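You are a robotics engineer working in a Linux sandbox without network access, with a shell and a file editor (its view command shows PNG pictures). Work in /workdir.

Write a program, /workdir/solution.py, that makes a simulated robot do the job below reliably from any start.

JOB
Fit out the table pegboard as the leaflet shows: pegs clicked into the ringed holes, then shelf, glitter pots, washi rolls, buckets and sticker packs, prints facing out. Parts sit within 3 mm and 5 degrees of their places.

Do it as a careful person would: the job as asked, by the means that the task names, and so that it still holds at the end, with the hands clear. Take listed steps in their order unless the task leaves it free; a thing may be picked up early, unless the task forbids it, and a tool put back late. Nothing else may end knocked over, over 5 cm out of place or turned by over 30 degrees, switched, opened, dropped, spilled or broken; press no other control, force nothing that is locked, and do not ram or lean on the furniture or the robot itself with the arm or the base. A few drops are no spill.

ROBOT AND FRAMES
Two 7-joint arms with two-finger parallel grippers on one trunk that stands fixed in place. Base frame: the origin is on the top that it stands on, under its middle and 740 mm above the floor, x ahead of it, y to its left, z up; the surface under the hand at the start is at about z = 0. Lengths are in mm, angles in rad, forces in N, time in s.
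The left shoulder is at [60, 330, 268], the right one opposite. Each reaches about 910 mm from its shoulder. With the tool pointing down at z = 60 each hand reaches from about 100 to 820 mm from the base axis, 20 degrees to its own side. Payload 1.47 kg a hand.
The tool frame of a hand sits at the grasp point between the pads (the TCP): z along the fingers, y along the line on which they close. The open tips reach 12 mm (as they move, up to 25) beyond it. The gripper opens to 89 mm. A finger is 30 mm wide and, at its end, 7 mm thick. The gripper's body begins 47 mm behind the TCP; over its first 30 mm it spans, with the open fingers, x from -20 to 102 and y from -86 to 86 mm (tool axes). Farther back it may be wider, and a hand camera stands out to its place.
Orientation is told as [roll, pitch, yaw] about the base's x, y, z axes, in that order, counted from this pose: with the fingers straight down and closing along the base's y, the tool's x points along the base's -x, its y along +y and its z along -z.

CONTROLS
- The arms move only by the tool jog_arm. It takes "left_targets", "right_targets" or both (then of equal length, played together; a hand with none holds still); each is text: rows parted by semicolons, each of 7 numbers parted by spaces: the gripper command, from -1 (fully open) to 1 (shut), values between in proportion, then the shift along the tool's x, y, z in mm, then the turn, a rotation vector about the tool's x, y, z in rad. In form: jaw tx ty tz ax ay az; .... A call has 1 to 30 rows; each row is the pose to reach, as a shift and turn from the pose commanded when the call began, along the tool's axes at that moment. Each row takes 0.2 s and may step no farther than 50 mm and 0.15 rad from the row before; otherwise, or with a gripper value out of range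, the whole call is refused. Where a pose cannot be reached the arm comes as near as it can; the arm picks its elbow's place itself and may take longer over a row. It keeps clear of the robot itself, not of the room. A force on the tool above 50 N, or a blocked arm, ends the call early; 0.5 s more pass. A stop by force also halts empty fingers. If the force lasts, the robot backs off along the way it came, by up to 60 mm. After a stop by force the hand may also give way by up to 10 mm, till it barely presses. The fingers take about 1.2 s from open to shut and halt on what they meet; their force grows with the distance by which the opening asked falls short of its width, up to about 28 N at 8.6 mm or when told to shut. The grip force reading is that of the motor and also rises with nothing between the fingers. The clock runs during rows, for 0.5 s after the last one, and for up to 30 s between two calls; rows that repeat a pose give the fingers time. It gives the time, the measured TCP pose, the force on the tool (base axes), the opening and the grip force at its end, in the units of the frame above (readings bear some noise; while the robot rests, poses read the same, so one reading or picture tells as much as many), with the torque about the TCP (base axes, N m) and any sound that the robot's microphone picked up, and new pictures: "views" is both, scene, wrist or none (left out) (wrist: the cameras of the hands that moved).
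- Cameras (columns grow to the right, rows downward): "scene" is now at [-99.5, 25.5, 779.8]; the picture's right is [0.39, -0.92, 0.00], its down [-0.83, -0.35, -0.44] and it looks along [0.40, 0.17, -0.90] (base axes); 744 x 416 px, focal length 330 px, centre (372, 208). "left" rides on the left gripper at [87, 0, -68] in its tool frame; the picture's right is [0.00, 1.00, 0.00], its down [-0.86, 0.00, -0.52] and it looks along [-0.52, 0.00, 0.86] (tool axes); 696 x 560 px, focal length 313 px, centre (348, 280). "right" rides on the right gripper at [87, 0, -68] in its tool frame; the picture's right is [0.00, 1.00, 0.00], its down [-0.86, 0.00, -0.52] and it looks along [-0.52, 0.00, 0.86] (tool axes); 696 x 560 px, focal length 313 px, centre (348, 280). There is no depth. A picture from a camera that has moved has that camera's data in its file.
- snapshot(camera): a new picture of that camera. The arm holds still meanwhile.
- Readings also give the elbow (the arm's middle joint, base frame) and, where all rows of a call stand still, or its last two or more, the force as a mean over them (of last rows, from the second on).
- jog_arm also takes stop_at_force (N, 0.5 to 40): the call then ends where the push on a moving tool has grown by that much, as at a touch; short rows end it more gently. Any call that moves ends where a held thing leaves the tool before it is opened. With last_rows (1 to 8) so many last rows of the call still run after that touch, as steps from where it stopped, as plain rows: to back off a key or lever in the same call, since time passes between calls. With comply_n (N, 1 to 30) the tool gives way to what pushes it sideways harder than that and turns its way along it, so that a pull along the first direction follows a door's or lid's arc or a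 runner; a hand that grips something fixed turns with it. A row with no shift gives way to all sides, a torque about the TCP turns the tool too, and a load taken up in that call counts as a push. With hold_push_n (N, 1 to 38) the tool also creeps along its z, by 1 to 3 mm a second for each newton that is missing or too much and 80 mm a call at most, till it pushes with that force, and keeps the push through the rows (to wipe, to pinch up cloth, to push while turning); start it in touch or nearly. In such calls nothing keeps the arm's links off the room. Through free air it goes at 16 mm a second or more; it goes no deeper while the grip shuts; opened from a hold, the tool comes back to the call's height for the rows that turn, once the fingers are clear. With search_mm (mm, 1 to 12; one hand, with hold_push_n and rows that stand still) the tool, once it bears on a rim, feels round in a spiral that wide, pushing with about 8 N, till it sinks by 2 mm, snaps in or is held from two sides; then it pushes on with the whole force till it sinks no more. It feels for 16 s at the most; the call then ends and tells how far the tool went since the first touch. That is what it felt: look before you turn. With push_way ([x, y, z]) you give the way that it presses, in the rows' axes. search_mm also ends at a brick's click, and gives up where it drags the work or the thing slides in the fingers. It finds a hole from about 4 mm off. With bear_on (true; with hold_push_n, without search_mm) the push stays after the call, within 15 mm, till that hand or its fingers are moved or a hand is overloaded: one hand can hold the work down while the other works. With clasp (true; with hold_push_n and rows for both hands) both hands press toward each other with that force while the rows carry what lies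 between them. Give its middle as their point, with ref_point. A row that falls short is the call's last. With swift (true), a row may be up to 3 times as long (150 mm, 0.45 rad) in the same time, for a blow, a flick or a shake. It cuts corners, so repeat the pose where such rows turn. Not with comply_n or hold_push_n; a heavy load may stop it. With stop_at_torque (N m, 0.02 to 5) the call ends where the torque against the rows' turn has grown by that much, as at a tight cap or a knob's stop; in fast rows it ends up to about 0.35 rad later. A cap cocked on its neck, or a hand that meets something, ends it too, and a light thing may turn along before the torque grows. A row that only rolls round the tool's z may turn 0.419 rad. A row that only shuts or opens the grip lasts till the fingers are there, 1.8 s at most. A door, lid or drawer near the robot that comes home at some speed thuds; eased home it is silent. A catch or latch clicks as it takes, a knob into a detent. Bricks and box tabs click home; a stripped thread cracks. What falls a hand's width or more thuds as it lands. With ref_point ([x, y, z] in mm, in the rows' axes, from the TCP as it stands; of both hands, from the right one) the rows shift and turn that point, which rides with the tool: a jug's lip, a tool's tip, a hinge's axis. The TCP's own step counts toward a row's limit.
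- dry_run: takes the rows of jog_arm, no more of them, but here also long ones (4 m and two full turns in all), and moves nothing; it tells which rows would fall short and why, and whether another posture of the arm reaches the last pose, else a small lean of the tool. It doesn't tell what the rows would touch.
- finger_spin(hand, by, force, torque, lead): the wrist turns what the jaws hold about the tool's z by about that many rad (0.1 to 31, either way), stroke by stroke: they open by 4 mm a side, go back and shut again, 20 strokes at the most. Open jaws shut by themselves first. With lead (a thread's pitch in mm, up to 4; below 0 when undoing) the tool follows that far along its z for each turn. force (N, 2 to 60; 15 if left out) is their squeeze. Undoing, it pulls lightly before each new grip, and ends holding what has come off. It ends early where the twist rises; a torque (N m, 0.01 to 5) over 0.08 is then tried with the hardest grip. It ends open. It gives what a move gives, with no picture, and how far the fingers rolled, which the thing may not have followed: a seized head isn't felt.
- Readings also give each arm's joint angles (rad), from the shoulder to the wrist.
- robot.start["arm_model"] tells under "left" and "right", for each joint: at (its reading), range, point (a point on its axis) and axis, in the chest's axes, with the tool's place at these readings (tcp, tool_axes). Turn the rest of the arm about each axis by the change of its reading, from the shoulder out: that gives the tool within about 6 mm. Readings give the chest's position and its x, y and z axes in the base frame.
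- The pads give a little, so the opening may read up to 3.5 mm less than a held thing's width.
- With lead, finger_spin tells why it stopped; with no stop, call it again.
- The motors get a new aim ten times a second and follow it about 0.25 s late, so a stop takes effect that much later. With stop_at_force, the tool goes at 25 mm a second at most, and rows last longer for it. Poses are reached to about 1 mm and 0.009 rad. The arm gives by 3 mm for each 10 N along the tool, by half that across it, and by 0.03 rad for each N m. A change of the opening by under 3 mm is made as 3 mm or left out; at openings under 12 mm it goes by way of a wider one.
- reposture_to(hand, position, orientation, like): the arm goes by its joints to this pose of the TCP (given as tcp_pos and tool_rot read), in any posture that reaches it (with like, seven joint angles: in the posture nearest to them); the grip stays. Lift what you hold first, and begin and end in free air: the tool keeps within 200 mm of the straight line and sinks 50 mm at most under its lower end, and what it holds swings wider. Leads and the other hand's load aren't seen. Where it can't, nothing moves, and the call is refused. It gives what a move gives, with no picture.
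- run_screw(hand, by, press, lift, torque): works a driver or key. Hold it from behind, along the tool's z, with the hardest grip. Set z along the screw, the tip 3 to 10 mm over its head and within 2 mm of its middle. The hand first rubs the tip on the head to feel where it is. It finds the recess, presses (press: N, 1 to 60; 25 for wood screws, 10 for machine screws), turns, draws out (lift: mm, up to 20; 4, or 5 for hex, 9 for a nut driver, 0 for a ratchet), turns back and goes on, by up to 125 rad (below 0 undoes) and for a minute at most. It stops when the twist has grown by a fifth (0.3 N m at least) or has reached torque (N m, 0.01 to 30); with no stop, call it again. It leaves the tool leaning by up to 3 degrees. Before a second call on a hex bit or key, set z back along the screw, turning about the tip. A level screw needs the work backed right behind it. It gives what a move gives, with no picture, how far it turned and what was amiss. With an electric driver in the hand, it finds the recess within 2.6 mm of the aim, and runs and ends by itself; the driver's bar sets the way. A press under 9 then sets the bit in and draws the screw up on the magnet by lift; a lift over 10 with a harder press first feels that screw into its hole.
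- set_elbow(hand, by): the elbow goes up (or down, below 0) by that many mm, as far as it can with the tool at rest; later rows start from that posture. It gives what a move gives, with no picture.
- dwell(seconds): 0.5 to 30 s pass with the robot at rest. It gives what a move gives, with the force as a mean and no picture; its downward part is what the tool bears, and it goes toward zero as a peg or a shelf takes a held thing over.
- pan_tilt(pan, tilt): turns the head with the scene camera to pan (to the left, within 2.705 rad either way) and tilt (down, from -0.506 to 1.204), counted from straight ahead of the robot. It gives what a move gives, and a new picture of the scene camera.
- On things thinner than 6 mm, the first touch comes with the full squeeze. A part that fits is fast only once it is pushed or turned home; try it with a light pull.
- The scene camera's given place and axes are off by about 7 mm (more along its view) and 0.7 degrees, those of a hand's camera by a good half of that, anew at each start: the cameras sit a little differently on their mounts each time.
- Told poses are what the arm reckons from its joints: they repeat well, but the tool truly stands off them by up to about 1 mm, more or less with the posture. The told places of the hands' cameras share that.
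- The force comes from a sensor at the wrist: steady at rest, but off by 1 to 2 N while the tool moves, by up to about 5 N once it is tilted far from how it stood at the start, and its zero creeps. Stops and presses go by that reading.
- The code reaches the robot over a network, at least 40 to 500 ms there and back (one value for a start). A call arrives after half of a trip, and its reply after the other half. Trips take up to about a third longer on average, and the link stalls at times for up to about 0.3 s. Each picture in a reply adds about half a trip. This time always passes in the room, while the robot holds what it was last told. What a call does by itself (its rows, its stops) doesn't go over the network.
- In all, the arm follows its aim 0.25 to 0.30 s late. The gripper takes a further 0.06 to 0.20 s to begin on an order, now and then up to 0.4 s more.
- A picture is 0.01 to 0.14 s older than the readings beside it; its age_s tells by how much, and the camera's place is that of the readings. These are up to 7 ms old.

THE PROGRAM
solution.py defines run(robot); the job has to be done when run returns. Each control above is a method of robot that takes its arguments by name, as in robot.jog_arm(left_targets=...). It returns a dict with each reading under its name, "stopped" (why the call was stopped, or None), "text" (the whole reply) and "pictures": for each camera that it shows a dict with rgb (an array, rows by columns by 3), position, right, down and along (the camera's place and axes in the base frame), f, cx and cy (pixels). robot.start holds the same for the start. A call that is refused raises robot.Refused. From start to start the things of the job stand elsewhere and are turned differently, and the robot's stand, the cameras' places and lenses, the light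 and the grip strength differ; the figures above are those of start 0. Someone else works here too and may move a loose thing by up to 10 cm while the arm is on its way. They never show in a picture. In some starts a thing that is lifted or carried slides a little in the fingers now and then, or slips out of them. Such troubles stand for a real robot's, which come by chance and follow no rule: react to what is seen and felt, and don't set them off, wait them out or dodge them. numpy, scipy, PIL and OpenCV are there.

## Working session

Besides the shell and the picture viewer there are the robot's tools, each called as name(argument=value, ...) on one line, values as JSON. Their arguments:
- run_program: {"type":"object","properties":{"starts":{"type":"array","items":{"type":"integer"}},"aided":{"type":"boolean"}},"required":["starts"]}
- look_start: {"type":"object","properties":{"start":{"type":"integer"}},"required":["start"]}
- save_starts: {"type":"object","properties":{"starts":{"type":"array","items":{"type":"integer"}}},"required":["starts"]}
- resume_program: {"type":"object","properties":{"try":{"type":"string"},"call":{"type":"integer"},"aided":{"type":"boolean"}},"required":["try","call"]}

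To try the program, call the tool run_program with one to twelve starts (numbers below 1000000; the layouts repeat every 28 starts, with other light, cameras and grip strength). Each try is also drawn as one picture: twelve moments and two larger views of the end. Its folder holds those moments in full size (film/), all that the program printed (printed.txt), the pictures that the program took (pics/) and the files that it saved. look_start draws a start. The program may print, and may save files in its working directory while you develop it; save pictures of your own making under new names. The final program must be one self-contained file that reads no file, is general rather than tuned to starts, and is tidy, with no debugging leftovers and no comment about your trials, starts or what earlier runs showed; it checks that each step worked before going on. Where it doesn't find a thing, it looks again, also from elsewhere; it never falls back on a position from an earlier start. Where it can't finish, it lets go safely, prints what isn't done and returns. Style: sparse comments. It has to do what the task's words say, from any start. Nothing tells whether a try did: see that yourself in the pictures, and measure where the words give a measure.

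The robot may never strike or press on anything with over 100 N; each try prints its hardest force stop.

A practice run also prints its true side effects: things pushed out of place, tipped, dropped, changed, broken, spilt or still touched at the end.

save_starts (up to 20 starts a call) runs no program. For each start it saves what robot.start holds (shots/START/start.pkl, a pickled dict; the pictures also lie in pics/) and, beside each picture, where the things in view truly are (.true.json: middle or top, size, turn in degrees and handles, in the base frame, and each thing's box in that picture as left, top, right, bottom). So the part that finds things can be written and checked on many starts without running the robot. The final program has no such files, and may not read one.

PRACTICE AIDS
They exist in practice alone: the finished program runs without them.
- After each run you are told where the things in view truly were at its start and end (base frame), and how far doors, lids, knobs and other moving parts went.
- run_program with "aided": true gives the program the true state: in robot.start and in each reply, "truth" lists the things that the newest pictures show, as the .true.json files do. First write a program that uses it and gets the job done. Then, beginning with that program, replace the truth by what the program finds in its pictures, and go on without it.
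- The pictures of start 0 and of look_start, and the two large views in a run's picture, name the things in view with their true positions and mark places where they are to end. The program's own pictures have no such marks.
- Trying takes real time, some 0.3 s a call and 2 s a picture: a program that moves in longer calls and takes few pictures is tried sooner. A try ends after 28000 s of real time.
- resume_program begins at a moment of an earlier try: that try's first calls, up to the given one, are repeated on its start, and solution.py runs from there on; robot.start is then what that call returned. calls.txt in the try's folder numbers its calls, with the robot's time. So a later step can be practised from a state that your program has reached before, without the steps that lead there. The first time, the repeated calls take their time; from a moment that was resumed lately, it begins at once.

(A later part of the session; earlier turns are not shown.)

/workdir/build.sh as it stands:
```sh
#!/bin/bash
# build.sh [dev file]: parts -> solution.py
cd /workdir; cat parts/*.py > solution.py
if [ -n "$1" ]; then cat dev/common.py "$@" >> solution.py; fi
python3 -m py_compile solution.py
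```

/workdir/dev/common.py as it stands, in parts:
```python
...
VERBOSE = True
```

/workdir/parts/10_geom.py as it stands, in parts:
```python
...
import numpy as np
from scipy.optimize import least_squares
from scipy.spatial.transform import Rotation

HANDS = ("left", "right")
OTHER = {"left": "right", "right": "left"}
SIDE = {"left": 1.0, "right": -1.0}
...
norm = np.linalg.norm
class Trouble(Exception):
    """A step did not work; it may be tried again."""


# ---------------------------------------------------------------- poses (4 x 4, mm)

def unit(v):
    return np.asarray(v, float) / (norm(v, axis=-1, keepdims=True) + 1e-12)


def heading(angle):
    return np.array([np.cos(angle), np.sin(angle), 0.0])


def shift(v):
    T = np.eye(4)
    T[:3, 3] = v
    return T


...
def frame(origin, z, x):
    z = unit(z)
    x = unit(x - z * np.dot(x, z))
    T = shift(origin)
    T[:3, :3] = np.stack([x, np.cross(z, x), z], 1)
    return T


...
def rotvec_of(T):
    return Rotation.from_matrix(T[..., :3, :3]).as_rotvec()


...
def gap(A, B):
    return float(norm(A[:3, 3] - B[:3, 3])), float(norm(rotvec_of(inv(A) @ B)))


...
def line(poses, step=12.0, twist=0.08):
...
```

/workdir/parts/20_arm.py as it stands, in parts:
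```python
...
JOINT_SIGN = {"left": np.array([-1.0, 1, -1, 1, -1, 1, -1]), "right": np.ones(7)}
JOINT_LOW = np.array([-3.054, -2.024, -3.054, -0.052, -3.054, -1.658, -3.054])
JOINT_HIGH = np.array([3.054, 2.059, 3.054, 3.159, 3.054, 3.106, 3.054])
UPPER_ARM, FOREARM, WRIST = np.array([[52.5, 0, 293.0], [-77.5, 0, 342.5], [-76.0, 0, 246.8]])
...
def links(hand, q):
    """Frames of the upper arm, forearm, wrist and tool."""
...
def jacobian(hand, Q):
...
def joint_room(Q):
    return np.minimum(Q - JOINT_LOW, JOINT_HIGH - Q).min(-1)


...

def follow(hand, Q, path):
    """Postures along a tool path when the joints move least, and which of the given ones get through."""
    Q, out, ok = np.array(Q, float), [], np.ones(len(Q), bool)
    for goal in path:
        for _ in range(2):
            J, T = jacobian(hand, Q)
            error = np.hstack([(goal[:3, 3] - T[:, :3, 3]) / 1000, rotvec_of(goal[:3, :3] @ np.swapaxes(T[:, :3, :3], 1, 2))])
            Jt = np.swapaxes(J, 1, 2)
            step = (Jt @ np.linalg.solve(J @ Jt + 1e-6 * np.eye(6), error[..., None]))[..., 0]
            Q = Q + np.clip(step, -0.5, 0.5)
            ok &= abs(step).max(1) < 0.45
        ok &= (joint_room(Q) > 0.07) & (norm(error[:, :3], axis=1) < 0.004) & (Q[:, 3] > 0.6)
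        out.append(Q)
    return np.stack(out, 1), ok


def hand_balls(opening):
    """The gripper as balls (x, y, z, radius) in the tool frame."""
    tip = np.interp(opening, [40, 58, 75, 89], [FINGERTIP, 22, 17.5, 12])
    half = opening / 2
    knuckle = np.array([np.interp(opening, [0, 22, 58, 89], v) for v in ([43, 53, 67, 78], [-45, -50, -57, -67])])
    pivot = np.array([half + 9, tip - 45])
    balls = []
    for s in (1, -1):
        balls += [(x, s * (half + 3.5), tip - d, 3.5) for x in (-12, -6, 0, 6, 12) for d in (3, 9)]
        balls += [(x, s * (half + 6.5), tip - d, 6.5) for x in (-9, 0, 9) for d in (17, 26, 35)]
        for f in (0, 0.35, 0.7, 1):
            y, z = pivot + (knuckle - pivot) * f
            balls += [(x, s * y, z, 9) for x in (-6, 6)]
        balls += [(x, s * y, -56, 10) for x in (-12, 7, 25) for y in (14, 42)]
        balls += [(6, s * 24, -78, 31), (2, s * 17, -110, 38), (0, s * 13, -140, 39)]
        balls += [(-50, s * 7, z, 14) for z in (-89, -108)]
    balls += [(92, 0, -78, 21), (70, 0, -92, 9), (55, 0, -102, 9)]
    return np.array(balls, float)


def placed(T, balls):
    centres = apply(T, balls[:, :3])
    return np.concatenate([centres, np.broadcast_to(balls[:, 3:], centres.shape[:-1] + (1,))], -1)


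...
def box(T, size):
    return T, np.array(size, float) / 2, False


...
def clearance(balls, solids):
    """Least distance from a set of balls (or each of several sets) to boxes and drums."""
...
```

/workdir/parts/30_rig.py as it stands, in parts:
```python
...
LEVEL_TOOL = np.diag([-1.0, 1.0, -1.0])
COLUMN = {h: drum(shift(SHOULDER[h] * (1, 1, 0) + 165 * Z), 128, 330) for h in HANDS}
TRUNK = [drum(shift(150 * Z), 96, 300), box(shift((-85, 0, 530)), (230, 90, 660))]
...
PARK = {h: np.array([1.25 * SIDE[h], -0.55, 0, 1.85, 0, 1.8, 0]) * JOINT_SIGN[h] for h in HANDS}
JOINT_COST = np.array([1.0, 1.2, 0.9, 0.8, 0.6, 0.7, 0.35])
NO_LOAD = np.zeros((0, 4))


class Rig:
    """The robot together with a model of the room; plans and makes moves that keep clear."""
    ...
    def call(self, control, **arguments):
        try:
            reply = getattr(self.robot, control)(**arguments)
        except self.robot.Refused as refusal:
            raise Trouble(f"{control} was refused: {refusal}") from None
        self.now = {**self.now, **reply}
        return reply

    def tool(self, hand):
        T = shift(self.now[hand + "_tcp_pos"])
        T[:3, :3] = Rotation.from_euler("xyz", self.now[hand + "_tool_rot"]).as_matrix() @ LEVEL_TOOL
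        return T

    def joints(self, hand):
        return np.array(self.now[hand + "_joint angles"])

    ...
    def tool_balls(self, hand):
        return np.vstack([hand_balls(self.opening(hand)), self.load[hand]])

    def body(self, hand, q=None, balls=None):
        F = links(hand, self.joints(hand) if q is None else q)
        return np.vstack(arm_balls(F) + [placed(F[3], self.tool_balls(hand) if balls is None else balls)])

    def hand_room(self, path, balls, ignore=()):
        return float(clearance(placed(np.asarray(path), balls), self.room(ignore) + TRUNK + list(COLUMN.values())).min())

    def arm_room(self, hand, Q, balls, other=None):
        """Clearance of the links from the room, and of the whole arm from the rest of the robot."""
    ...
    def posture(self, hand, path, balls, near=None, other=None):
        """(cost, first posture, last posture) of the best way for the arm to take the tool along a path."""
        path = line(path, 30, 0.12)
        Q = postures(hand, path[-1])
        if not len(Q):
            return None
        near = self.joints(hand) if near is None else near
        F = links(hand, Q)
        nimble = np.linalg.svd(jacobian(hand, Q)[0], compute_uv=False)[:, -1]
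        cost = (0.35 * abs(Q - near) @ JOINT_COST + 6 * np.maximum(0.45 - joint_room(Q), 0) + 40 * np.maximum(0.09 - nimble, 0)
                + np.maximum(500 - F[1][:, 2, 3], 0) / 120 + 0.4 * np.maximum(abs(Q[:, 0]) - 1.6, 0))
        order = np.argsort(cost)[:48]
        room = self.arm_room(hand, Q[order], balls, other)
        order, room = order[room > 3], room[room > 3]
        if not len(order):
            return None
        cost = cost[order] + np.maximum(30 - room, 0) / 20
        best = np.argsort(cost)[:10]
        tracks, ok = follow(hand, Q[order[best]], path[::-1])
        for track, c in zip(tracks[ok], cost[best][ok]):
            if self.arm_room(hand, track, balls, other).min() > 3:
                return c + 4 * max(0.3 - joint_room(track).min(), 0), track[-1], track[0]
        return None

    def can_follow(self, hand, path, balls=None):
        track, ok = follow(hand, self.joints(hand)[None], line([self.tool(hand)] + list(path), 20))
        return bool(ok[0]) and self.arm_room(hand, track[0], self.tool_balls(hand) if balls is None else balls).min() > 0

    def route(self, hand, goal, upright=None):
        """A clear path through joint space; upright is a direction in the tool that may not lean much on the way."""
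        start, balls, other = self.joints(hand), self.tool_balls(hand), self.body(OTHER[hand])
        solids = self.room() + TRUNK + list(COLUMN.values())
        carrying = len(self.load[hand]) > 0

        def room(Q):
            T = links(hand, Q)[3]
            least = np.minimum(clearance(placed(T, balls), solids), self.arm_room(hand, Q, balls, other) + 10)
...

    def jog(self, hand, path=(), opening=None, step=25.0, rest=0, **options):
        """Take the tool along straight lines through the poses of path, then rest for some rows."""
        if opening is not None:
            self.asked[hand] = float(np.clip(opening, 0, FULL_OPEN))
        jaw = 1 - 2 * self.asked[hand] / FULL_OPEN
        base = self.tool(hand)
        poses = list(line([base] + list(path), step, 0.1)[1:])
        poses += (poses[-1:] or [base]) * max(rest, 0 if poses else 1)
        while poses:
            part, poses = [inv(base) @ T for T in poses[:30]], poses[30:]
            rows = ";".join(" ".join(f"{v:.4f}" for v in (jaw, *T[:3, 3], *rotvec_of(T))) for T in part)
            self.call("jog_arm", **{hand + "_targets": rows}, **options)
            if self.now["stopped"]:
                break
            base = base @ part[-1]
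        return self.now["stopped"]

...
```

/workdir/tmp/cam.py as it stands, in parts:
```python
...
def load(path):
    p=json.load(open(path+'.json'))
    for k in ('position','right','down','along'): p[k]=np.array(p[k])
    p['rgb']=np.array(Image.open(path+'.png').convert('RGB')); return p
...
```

View /workdir/tmp/m0.png

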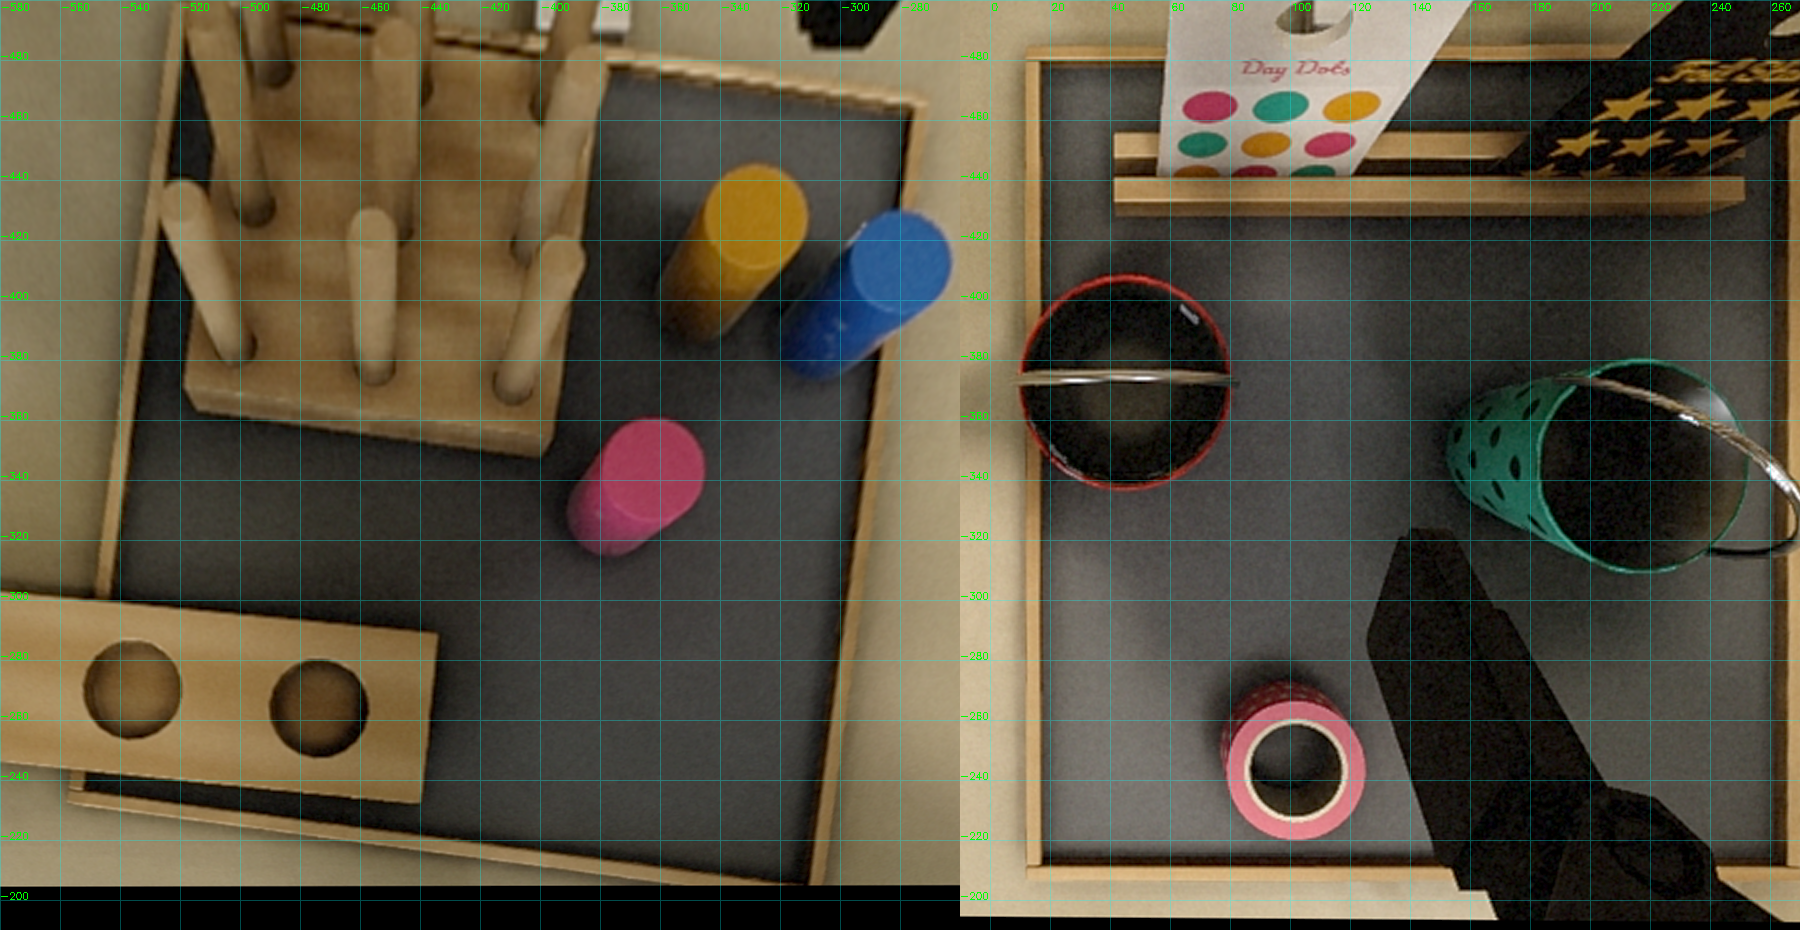

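```bash
cd /workdir && python3 - <<'E'
s=open('parts/10_geom.py').read()
s=s.replace("from scipy.optimize import least_squares\n","from scipy.sparse.csgraph import dijkstra\n")
open('parts/10_geom.py','w').write(s)
s=open('parts/20_arm.py').read()
s=s.replace("-3.054, -1.658, -3.054])","-3.054, -1.0, -3.054])").replace("3.054, 3.159, 3.054, 3.106","3.054, 2.96, 3.054, 3.106")
a=s.index("def follow(");b=s.index("def hand_balls")
s=s[:a]+'''def follow(hand, Q, path):
    """Postures along a tool path when the joints move least, from each of Q, and how far each gets."""
    Q, track, good = np.array(Q, float), [], []
    least = np.minimum(joint_room(Q) - 0.01, 0.06)
    for goal in path:
        ok = True
        for _ in range(2):
            J, T = jacobian(hand, Q)
            error = np.hstack([(goal[:3, 3] - T[:, :3, 3]) / 1000, rotvec_of(goal[:3, :3] @ np.swapaxes(T[:, :3, :3], 1, 2))])
            Jt = np.swapaxes(J, 1, 2)
            step = (Jt @ np.linalg.solve(J @ Jt + 1e-6 * np.eye(6), error[..., None]))[..., 0]
            Q = Q + np.clip(step, -0.5, 0.5)
            ok = ok & (abs(step).max(1) < 0.4)
        good.append(ok & (joint_room(Q) > least) & (norm(error[:, :3], axis=1) < 0.004) & (Q[:, 3] > 0.6))
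        track.append(Q)
    return np.stack(track, 1), np.logical_and.accumulate(np.stack(good, 1), 1)


'''+s[b:]
open('parts/20_arm.py','w').write(s)
s=open('parts/30_rig.py').read()
s=s.replace("        for track, c in zip(tracks[ok], cost[best][ok]):","        for track, c in zip(tracks[ok[:, -1]], cost[best][ok[:, -1]]):")
s=s.replace("return bool(ok[0]) and","return bool(ok[0, -1]) and")
a=s.index("    def route(");b=s.index("    def jog(")
s=s[:a]+'''    def route(self, hand, goal):
        """A short clear way through joint space, in small steps."""
        start, balls, other = self.joints(hand), self.tool_balls(hand), self.body(OTHER[hand])
        solids = self.room() + TRUNK + list(COLUMN.values())
        ends = links(hand, np.array([start, goal]))[3]
        rearmost = min(ends[:, 0, 3].min() - 20, 150) if len(self.load[hand]) else -1000

        def room(Q):
            T = links(hand, Q)[3]
            least = np.minimum(clearance(placed(T, balls), solids), self.arm_room(hand, Q, balls, other) + 10)
            return np.where(T[:, 0, 3] < rearmost, -50, least)

        at_ends = np.minimum(room(np.array([start, goal])), ROOM) - 2

        def free(a, b):
            Q = np.linspace(a, b, int(abs(a - b) @ JOINT_COST / 0.05) + 2)
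            need = np.minimum(ROOM, np.minimum(at_ends[0] + 25 * abs(Q - start) @ JOINT_COST, at_ends[1] + 25 * abs(Q - goal) @ JOINT_COST))
            return all((room(Q[k::4]) >= need[k::4]).all() for k in (2, 0, 1, 3) if k < len(Q))

        nodes, verdicts = [start, goal], {}
        for spread in (0, 0.25, 0.4, 0.6, 0.8, 1.0, 1.0):
            fresh = []
            if spread:
                for q, T in zip((start, goal), ends):
                    for way in (Z, -T[:3, 2], Z - X, -X, unit(self.random.normal(0, 1, 3)) + Z):
                        track, ok = follow(hand, q[None], [shift(unit(way) * d) @ T for d in (25, 50, 75, 100, 130, 160)])
                        fresh += list(track[ok][1::2]) if spread < 0.3 else list(track[ok][-1:])
                between = start + (goal - start) * self.random.random((30, 1)) + self.random.normal(0, spread, (30, 7)) * JOINT_SPREAD
                fresh = np.clip(np.vstack(fresh + [between]), JOINT_LOW + 0.12, JOINT_HIGH - 0.12)
                fresh = fresh[fresh[:, 3] > 0.75]
                nodes += list(fresh[room(fresh) > ROOM])
            Q = np.array(nodes)
            places = links(hand, Q)[3][:, :3, 3]
            cost = norm((Q[:, None] - Q) * JOINT_COST, axis=2) + norm(places[:, None] - places, axis=2) / 400 + 0.15
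            for (i, j), ok in verdicts.items():
                cost[i, j] = cost[j, i] = cost[i, j] if ok else np.inf
            for _ in range(60):
                lengths, before = dijkstra(cost, indices=1, return_predecessors=True)
                if np.isinf(lengths[0]):
                    break
                chain = [0]
                while chain[-1] != 1:
                    chain.append(before[chain[-1]])
                for i, j in zip(chain, chain[1:]):
                    if (i, j) not in verdicts:
                        verdicts[i, j] = verdicts[j, i] = free(Q[i], Q[j])
                    if not verdicts[i, j]:
                        cost[i, j] = cost[j, i] = np.inf
                        break
                else:
                    return np.vstack([self.steps(hand, Q[i], Q[j]) for i, j in zip(chain, chain[1:])])
        raise Trouble("no clear way for the arm")

    @staticmethod
    def steps(hand, a, b):
        T = links(hand, np.linspace(a, b, 13))[3]
        distance, angle = np.max([gap(A, B) for A, B in zip(T, T[1:])], 0) * 12
        return np.linspace(a, b, int(max(distance / STRIDE, angle / TWIST, abs(a - b).max() / 0.16)) + 2)[1:]

    def swing_elbow(self, hand, q):
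        T = links(hand, q)[3]
        with warnings.catch_warnings():
            warnings.simplefilter("ignore")
            orientation = Rotation.from_matrix(T[:3, :3] @ LEVEL_TOOL).as_euler("xyz")
        self.call("reposture_to", hand=hand, position=T[:3, 3].tolist(), orientation=orientation.tolist(), like=q.tolist())

    def travel(self, hand, goal, end=None):
        """To the posture goal. The tool goes by rows; where the elbow strays from the plan it is set right."""
        balls, way, troubles = self.tool_balls(hand), self.route(hand, goal), 0
        while len(way):
            path = links(hand, way)[3]
            track, ok = (v[0] for v in follow(hand, self.joints(hand)[None], path))
            stray = abs(track - way).max(1)
            ok &= (stray < 0.55) & (self.arm_room(hand, track, balls) > np.minimum(self.arm_room(hand, way, balls) - 4, 8))
            count = len(way) if ok.all() else int(np.argmin(ok))
            arrives = count == len(way) and stray[-1] < 0.25
            if count and not arrives:
                space = clearance(placed(path[:count], balls), self.room())
                count = int(np.argmax(np.minimum(space, 90) + 200 * stray[:count])) + 1
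            if count == len(way) and end is not None:
                path[-1] = end
            if count:
                self.jog(hand, path[:count], step=STRIDE + 5)
                self.expect(hand, path[count - 1])
            if arrives:
                break
            try:
                self.swing_elbow(hand, way[max(count - 1, 0)])
                self.expect(hand, path[max(count - 1, 0)])
                astray = abs(self.joints(hand) - way[max(count - 1, 0)]).max() > 0.3
            except Refusal:
                astray = True
            troubles += astray
            if troubles > 3:
                raise Trouble(f"the {hand} arm does not take the posture")
            way = self.route(hand, goal) if astray else way[max(count, 1):]
        if end is not None and gap(self.tool(hand), end)[0] > 2.5:
            self.jog(hand, [end])

    def expect(self, hand, T):
        distance, angle = gap(self.tool(hand), T)
        if self.now["stopped"] or distance > 8 or angle > 0.06:
            raise Trouble(f"the {hand} arm did not get through ({self.now['stopped']})")

    def park(self, hand):
        if abs(self.joints(hand) - PARK[hand]).max() > 0.35:
            self.travel(hand, PARK[hand])

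'''+s[b:]
s=s.replace("raise Trouble(f\"{control} was refused","raise Refusal(f\"{control} was refused")
s=s.replace("NO_LOAD = np.zeros((0, 4))\n","JOINT_SPREAD = np.array([1.0, 0.8, 1.0, 0.8, 1.2, 1.0, 1.2])\nROOM, STRIDE, TWIST = 20.0, 36.0, 0.12\nNO_LOAD = np.zeros((0, 4))\n")
s=s.replace("line([base] + list(path), step, 0.1)[1:]","line([base] + list(path), step, TWIST + 0.02)[1:]")
open('parts/30_rig.py','w').write(s)
s=open('parts/10_geom.py').read()
s=s.replace('''    """A step did not work; it may be tried again."""
''','''    """A step did not work; it may be tried again."""


class Refusal(Trouble):
    pass
''')
open('parts/10_geom.py','w').write(s)
E
cat > dev/e3.py <<'E'
def run(robot):
    global VERBOSE; VERBOSE=False
    rig=Rig(robot)
    rig.solids['board']=[box(shift((576+150,129,177)),(304,524,356)),box(shift((900,0,500)),(320,3000,1000)),box(shift((640,-400,130)),(260,480,260))]
    rig.solids['trays']=[box(shift((405,450,45)),(130,130,92)),box(shift((400,-130,50)),(160,230,104)),box(shift((370,340,25)),(110,110,52)),box(shift((266,529,15)),(70,200,30))]
    jog=Rig.jog; errs=[]
    def jog2(self,hand,path=(),*a,**k):
        q0=self.joints(hand); tr,ok=follow(hand,q0[None],path); r=jog(self,hand,path,*a,**k); e=abs(tr[0,-1]-self.joints(hand)).max(); errs.append(e)
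        if e>.1 or r or gap(self.tool(hand),path[-1])[0]>3: print('jog',hand[0],len(path),'pred',tr[0,-1],'got',self.joints(hand),r,np.round(gap(self.tool(hand),path[-1]),2),'room',joint_room(tr[0]).min().round(2),'sv',np.linalg.svd(jacobian(hand,tr[0])[0],compute_uv=False)[:,-1].min().round(3))
        return r
    Rig.jog=jog2
    for h in HANDS: rig.park(h)
    rng=np.random.default_rng(1); stats=[]
    for h in HANDS:
        for k in range(36):
            if k%2: T=frame((rng.uniform(430,490),rng.uniform(-100,350),rng.uniform(120,330)),(1,rng.normal(0,.3),-rng.uniform(0,1.5)),Z*rng.choice([1,1,-1]))
            else: T=frame((rng.uniform(100,430),SIDE[h]*rng.uniform(-100,600),rng.uniform(70,180)),(rng.normal(0,.4),rng.normal(0,.4),-1),heading(rng.uniform(0,7)))
            B=rig.tool_balls(h)
            if rig.hand_room([T],B)<15: continue
            s=rig.posture(h,[T],B)
            if s is None: continue
            c,t,w=rig.calls,rig.now['time'],_time.process_time()
            try: rig.travel(h,s[1],T)
            except Trouble as e: print('trouble',e)
            stats.append((rig.calls-c,rig.now['time']-t,_time.process_time()-w,abs(rig.joints(h)-s[1]).max()))
        rig.park(h)
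    print(len(stats),np.percentile(stats,[10,50,90,100],axis=0),np.percentile(errs,[50,90,100]))
E
./build.sh dev/e3.py
```

```text
(no output)
```

run_program(starts=[0], aided=true)

```text
start 0: the program ran to its end; ended at 645 s after 280 calls; force stops 0; side effects: none; picture: runs/011_start0/film.png
truly, at the start (base frame, mm): pot shelf middle [266.0, 529.0, 15.0], turned -96.0 degrees; gold glitter pot middle [403.0, 341.0, 28.0], turned -8.0 degrees; pink glitter pot middle [329.0, 371.0, 28.0], turned 72.0 degrees; blue glitter pot middle [390.0, 299.0, 28.0], turned -10.0 degrees; black dotted washi roll middle [64.0, -211.0, 8.0], turned 40.0 degrees; pink dotted washi roll middle [248.0, -98.0, 14.0], turned 157.0 degrees; teal dotted washi roll middle [140.0, -7.0, 8.0], turned 154.0 degrees; teal mini bucket middle [349.0, -174.0, 54.0], turned 39.0 degrees; red mini bucket middle [370.0, -44.0, 54.0], turned 90.0 degrees; star sticker pack middle [445.0, -195.0, 53.0], turned -90.0 degrees; dot sticker pack middle [445.0, -85.0, 53.0], turned -90.0 degrees; beech peg middle [377.0, 497.0, 49.0], turned 82.0 degrees; beech peg middle [371.0, 452.0, 49.0], turned 82.0 degrees; beech peg middle [365.0, 408.0, 49.0], turned 82.0 degrees; beech peg middle [421.0, 491.0, 49.0], turned 82.0 degrees; beech peg middle [416.0, 446.0, 49.0], turned 82.0 degrees
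truly, at the end (base frame, mm): pot shelf middle [266.0, 529.0, 15.0], turned -96.0 degrees; gold glitter pot middle [403.0, 341.0, 28.0], turned -8.0 degrees; pink glitter pot middle [329.0, 371.0, 28.0], turned 72.0 degrees; blue glitter pot middle [390.0, 299.0, 28.0], turned -10.0 degrees; black dotted washi roll middle [64.0, -211.0, 8.0], turned 40.0 degrees; pink dotted washi roll middle [248.0, -98.0, 14.0], turned 157.0 degrees; teal dotted washi roll middle [140.0, -7.0, 8.0], turned 154.0 degrees; teal mini bucket middle [349.0, -174.0, 54.0], turned 39.0 degrees; red mini bucket middle [370.0, -44.0, 54.0], turned 90.0 degrees; star sticker pack middle [445.0, -195.0, 53.0], turned -90.0 degrees; dot sticker pack middle [445.0, -85.0, 53.0], turned -90.0 degrees; beech peg middle [377.0, 497.0, 49.0], turned 82.0 degrees; beech peg middle [371.0, 452.0, 49.0], turned 82.0 degrees; beech peg middle [365.0, 408.0, 49.0], turned 82.0 degrees; beech peg middle [421.0, 491.0, 49.0], turned 82.0 degrees; beech peg middle [416.0, 446.0, 49.0], turned 82.0 degrees
[0.7  0.01] room 0.63 sv 0.012
jog l 32 pred [-0.49 -0.09  0.72  2.47  0.74  1.08  1.55] got [-0.39 -0.09  0.62  2.48  0.73  1.08  1.56] None [1.34 0.  ] room 0.32 sv 0.032
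jog l 4 pred [-0.75 -0.54  1.12  2.63 -1.63 -0.05  2.36] got [-0.63 -0.44  1.03  2.64 -1.63  0.06  2.33] None [0.88 0.01] room 0.31 sv 0.022
jog l 1 pred [-1.61  0.24  2.26  2.51  1.6  -0.2  -1.6 ] got [-1.51  0.29  2.18  2.54  1.47 -0.25 -1.49] None [0.94 0.01] room 0.45 sv 0.003
jog l 29 pred [-1.83 -0.14  2.31  2.43 -0.18  1.19  1.45] got [-1.68 -0.17  2.17  2.43 -0.15  1.19  1.42] None [1.04 0.01] room 0.44 sv 0.009
jog l 15 pred [-1.54  0.24  1.59  2.44 -2.9  -0.53  0.19] got [-1.55  0.18  1.56  2.44 -2.78 -0.54  0.06] None [1.63 0.  ] room 0.15 sv 0.044
jog l 6 pred [-1.37 -0.42  1.68  2.37 -2.94 -0.73 -1.55] got [-1.35 -0.57  1.56  2.39 -2.72 -0.77 -1.81] None [0.7  0.01] room 0.11 sv 0.072
trouble no clear way for the arm
jog r 22 pred [-0.6   0.05  1.28  2.51 -1.87 -0.28  0.22] got [-0.62  0.1   1.33  2.48 -2.02 -0.23  0.36] None [1.35 0.01] room 0.43 sv 0.01
jog r 17 pred [-0.7   0.67  1.26  2.44 -2.99 -0.63 -0.76] got [-0.59  0.53  1.07  2.46 -2.74 -0.67 -1.05] None [0.63 0.  ] room 0.06 sv 0.023
trouble no clear way for the arm
trouble no clear way for the arm
jog r 26 pred [ 1.01  0.62  0.36  1.79 -1.32  1.2  -0.74] got [ 0.99  0.61  0.37  1.81 -1.25  1.2  -0.7 ] None [18.72  0.1 ] room 0.81 sv 0.168
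trouble the right arm did not get through (None)
jog r 22 pred [ 1.36  0.81 -0.28  1.4  -0.9   0.77  1.77] got [ 1.36  0.82 -0.29  1.39 -0.89  0.77  1.76] None [4.35 0.01] room 0.17 sv 0.123
jog r 26 pred [ 0.74 -0.52 -0.53  2.76 -2.77 -0.84  2.73] got [ 0.57 -0.5  -0.43  2.79 -2.69 -0.86  2.6 ] None [3.76 0.01] room 0.16 sv 0.006
jog r 9 pred [ 0.44 -0.23  0.22  2.41 -2.72 -0.13  2.81] got [ 0.49 -0.23  0.11  2.44 -2.47 -0.13  2.51] None [1.44 0.01] room 0.18 sv 0.049
trouble no clear way for the arm
trouble no clear way for the arm
jog r 17 pred [-0.38  0.42  1.24  2.16 -2.52  0.21  2.91] got [-0.46  0.51  1.32  2.19 -2.41  0.26  2.72] None [1.63 0.01] room 0.15 sv 0.096
jog r 3 pred [-1.72  0.52  1.98  2.83 -2.71 -0.53  2.61] got [-1.79  0.47  2.    2.85 -2.62 -0.55  2.47] None [0.97 0.01] room 0.13 sv 0.066
jog r 43 pred [-0.72 -0.59 -0.3   1.84 -0.18  1.83  0.23] got [-0.71 -0.6  -0.31  1.85 -0.18  1.83  0.23] None [3.56 0.01] room 0.88 sv 0.137
62 [[ 1.    2.83  0.03  0.02]
 [ 4.    9.    0.1   0.07]
 [ 7.   16.35  0.36  0.37]
 [21.   29.3   2.41  4.37]] [0.02 0.09 0.3 ]
```

```bash
cd /workdir
cat > tmp/lay.py <<'E'
import json,glob,numpy as np
def layout(n):
    T=[]
    for f in sorted(glob.glob(f'shots/{n}/pics/*.true.json')):
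        for t in json.load(open(f))['things']:
            if not any(t['name']==u['name'] and t['centre']==u['centre'] for u in T): T.append(t)
    return T
if __name__=='__main__':
    for n in range(28):
        T=layout(n); g=lambda s:[t for t in T if s in t['name']]
        pk=np.mean([t['centre'] for t in g('pack')],0); pg=np.array([t['centre'] for t in g('peg')])
        f=lambda ts,yaw=False:' '.join('%d,%d'%(t['centre'][0],t['centre'][1])+('/%d'%t['yaw'] if yaw else '')+('t' if t['foot_top_z'][0]>3 else '') for t in ts)
        print(n,'pegs',len(pg),pg.mean(0)[:2].round().astype(int).tolist(),int(g('peg')[0]['yaw']),'rack',pk[:2].round().astype(int).tolist(),int(g('pack')[0]['yaw']),'| sh',f(g('shelf'),1),'| pots',f(g('glitter')),'| rolls',f(g('roll')),'| bk',f(g('bucket'),1))
E
python3 tmp/lay.py
```

```text
0 pegs 5 [390, 459] 82 rack [445, -140] -90 | sh 266,529/-96 | pots 403,341t 329,371t 390,299t | rolls 64,-211 248,-98t 140,-7 | bk 349,-174/39t 370,-44/90t
1 pegs 5 [378, 454] 90 rack [445, -140] -90 | sh 216,476/-168 | pots 499,265 335,325t 443,350t | rolls 181,-233 109,-118 265,-127t | bk 326,-236/-68t 358,-91/-54t
2 pegs 6 [377, 234] 90 rack [445, -340] -90 | sh 202,104/20 | pots 450,115t 310,237t 390,114t | rolls 280,-360t 153,-228 | bk 366,-443/167t 345,-242/26t
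3 pegs 5 [374, 437] 95 rack [448, -124] -89 | sh 235,444/102 | pots 461,315t 336,272t 388,281t | rolls 146,-213 184,-54 255,-206t | bk 370,-221/32t 387,-23/41t
4 pegs 5 [346, 121] 107 rack [445, -440] -90 | sh 231,47/-123 | pots 451,47t 354,-34t 400,3t | rolls 286,-449t 161,-401 174,-517 | bk 382,-466/40t 384,-365/70t
5 pegs 5 [361, 481] 93 rack [445, -140] -90 | sh 240,512/114 | pots 445,385t 326,349t 385,353t | rolls 257,-218t 109,-201 259,-70t | bk 312,-143/-166t 395,-49/92t
6 pegs 5 [380, 244] 85 rack [450, -343] -88 | sh 163,162/10 | pots 439,131t 325,159t 319,214t | rolls 161,-210 263,-286t 185,-287 | bk 373,-445/145t 385,-301/13t
7 pegs 6 [316, 172] 94 rack [395, -390] -90 | sh 197,257/76 | pots 395,58t 281,24t 248,85t | rolls 212,-397t 187,-290t | bk 326,-407/123t 288,-308/71t
8 pegs 5 [368, 538] 94 rack [445, -40] -90 | sh 236,535/-81 | pots 449,399t 393,381t 304,456t | rolls 243,-2t 129,-116 80,97 | bk 367,-92/134t 347,58/-41t
9 pegs 5 [345, 676] 101 rack [445, 60] -90 | sh 159,617/-36 | pots 301,605t 367,535t 445,529t | rolls 289,95t 111,133 101,16 | bk 377,49/101t 378,138/-33t
10 pegs 5 [388, 569] 86 rack [445, -40] -90 | sh 232,624/-64 | pots 458,436t 306,486t 398,439t | rolls 136,-160 237,42t 124,59 | bk 386,-106/-152t 350,31/-23t
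11 pegs 5 [357, 543] 103 rack [445, -40] -90 | sh 193,515/27 | pots 441,460t 355,407t 402,421t | rolls 257,-118t 99,-57 127,67 | bk 325,-92/-177t 360,-19/-95t
12 pegs 5 [360, 458] 79 rack [445, -140] -90 | sh 216,356/82 | pots 413,342t 299,469t 497,260 | rolls 80,-157 260,-106t 110,-49 | bk 347,-158/150t 357,-59/151t
13 pegs 5 [382, 554] 90 rack [442, -40] -90 | sh 169,464/-27 | pots 458,424t 306,426t 386,412t | rolls 182,26 110,-19 257,-40t | bk 322,-97/93t 313,58/136t
14 pegs 5 [341, 433] 96 rack [445, -190] -90 | sh 204,292/-105 | pots 438,282t 315,281t 419,344t | rolls 266,-293t 232,-181t 85,-235 | bk 361,-233/115t 342,-88/-76t
15 pegs 5 [378, 554] 90 rack [445, -40] -90 | sh 253,557/98 | pots 459,400t 307,415t 380,457t | rolls 129,3 277,3t 133,-116 | bk 348,-116/-109t 371,3/29t
16 pegs 5 [380, 481] 84 rack [451, -128] -89 | sh 229,492/-151 | pots 436,321t 309,349t 383,351t | rolls 86,-198 156,-79 252,-221t | bk 399,-113/90t 360,-31/-62t
17 pegs 5 [378, 654] 90 rack [445, 60] -90 | sh 82,502/63 | pots 377,552t 500,651 304,584t | rolls 115,141 159,73 264,-40t | bk 382,-30/2t 356,100/-113t
18 pegs 6 [321, 170] 78 rack [395, -390] -90 | sh 158,67/-10 | pots 367,38t 253,152t 304,64t | rolls 208,-398t 207,-312t | bk 332,-434/130t 315,-302/-12t
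19 pegs 5 [322, 685] 93 rack [401, 130] -90 | sh 143,607/56 | pots 401,583t 288,576t 347,557t | rolls 62,140 209,166t 92,210 | bk 329,38/165t 279,219/-72t
20 pegs 5 [377, 178] 84 rack [411, -436] -107 | sh 201,172/-45 | pots 440,42t 322,37t 339,83t | rolls 208,-455t 127,-455 223,-351t | bk 344,-452/-82t 330,-307/71t
21 pegs 5 [372, 328] 72 rack [445, -240] -90 | sh 237,340/69t | pots 406,163t 330,376t 308,327t | rolls 278,-145t 66,-133 248,-221t | bk 362,-324/45t 357,-192/141t
22 pegs 5 [275, 680] 105 rack [396, 116] -90 | sh 94,565/56 | pots 383,575t 268,526t 328,589t | rolls 61,210 208,193t 108,11 | bk 328,65/28t 292,147/-179t
23 pegs 5 [368, 623] 87 rack [450, 71] -91 | sh 175,558/37 | pots 311,670t 330,473t 386,511t | rolls 133,85 134,193 272,-19t | bk 395,53/71t 358,171/70t
24 pegs 5 [300, 681] 87 rack [395, 110] -90 | sh 106,686/128 | pots 371,513t 260,573t 300,517t | rolls 99,215 219,137t 25,131 | bk 279,20/-160t 291,212/109t
25 pegs 5 [337, 462] 87 rack [395, -140] -90 | sh 187,509/137 | pots 409,330t 279,347t 349,332t | rolls 92,-44 197,-43t 218,-209t | bk 292,-195/-90t 305,-65/-81t
26 pegs 5 [372, 346] 90 rack [450, -238] -90 | sh 211,182/-165 | pots 406,197t 320,339t 346,206t | rolls 74,-182 263,-162t 177,-130 | bk 368,-268/83t 348,-184/-90t
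27 pegs 5 [369, 241] 100 rack [445, -340] -90 | sh 263,167/-80t | pots 468,127t 324,159t 421,136t | rolls 126,-249 275,-252t 232,-365t | bk 326,-361/-165t 342,-285/-90t
```

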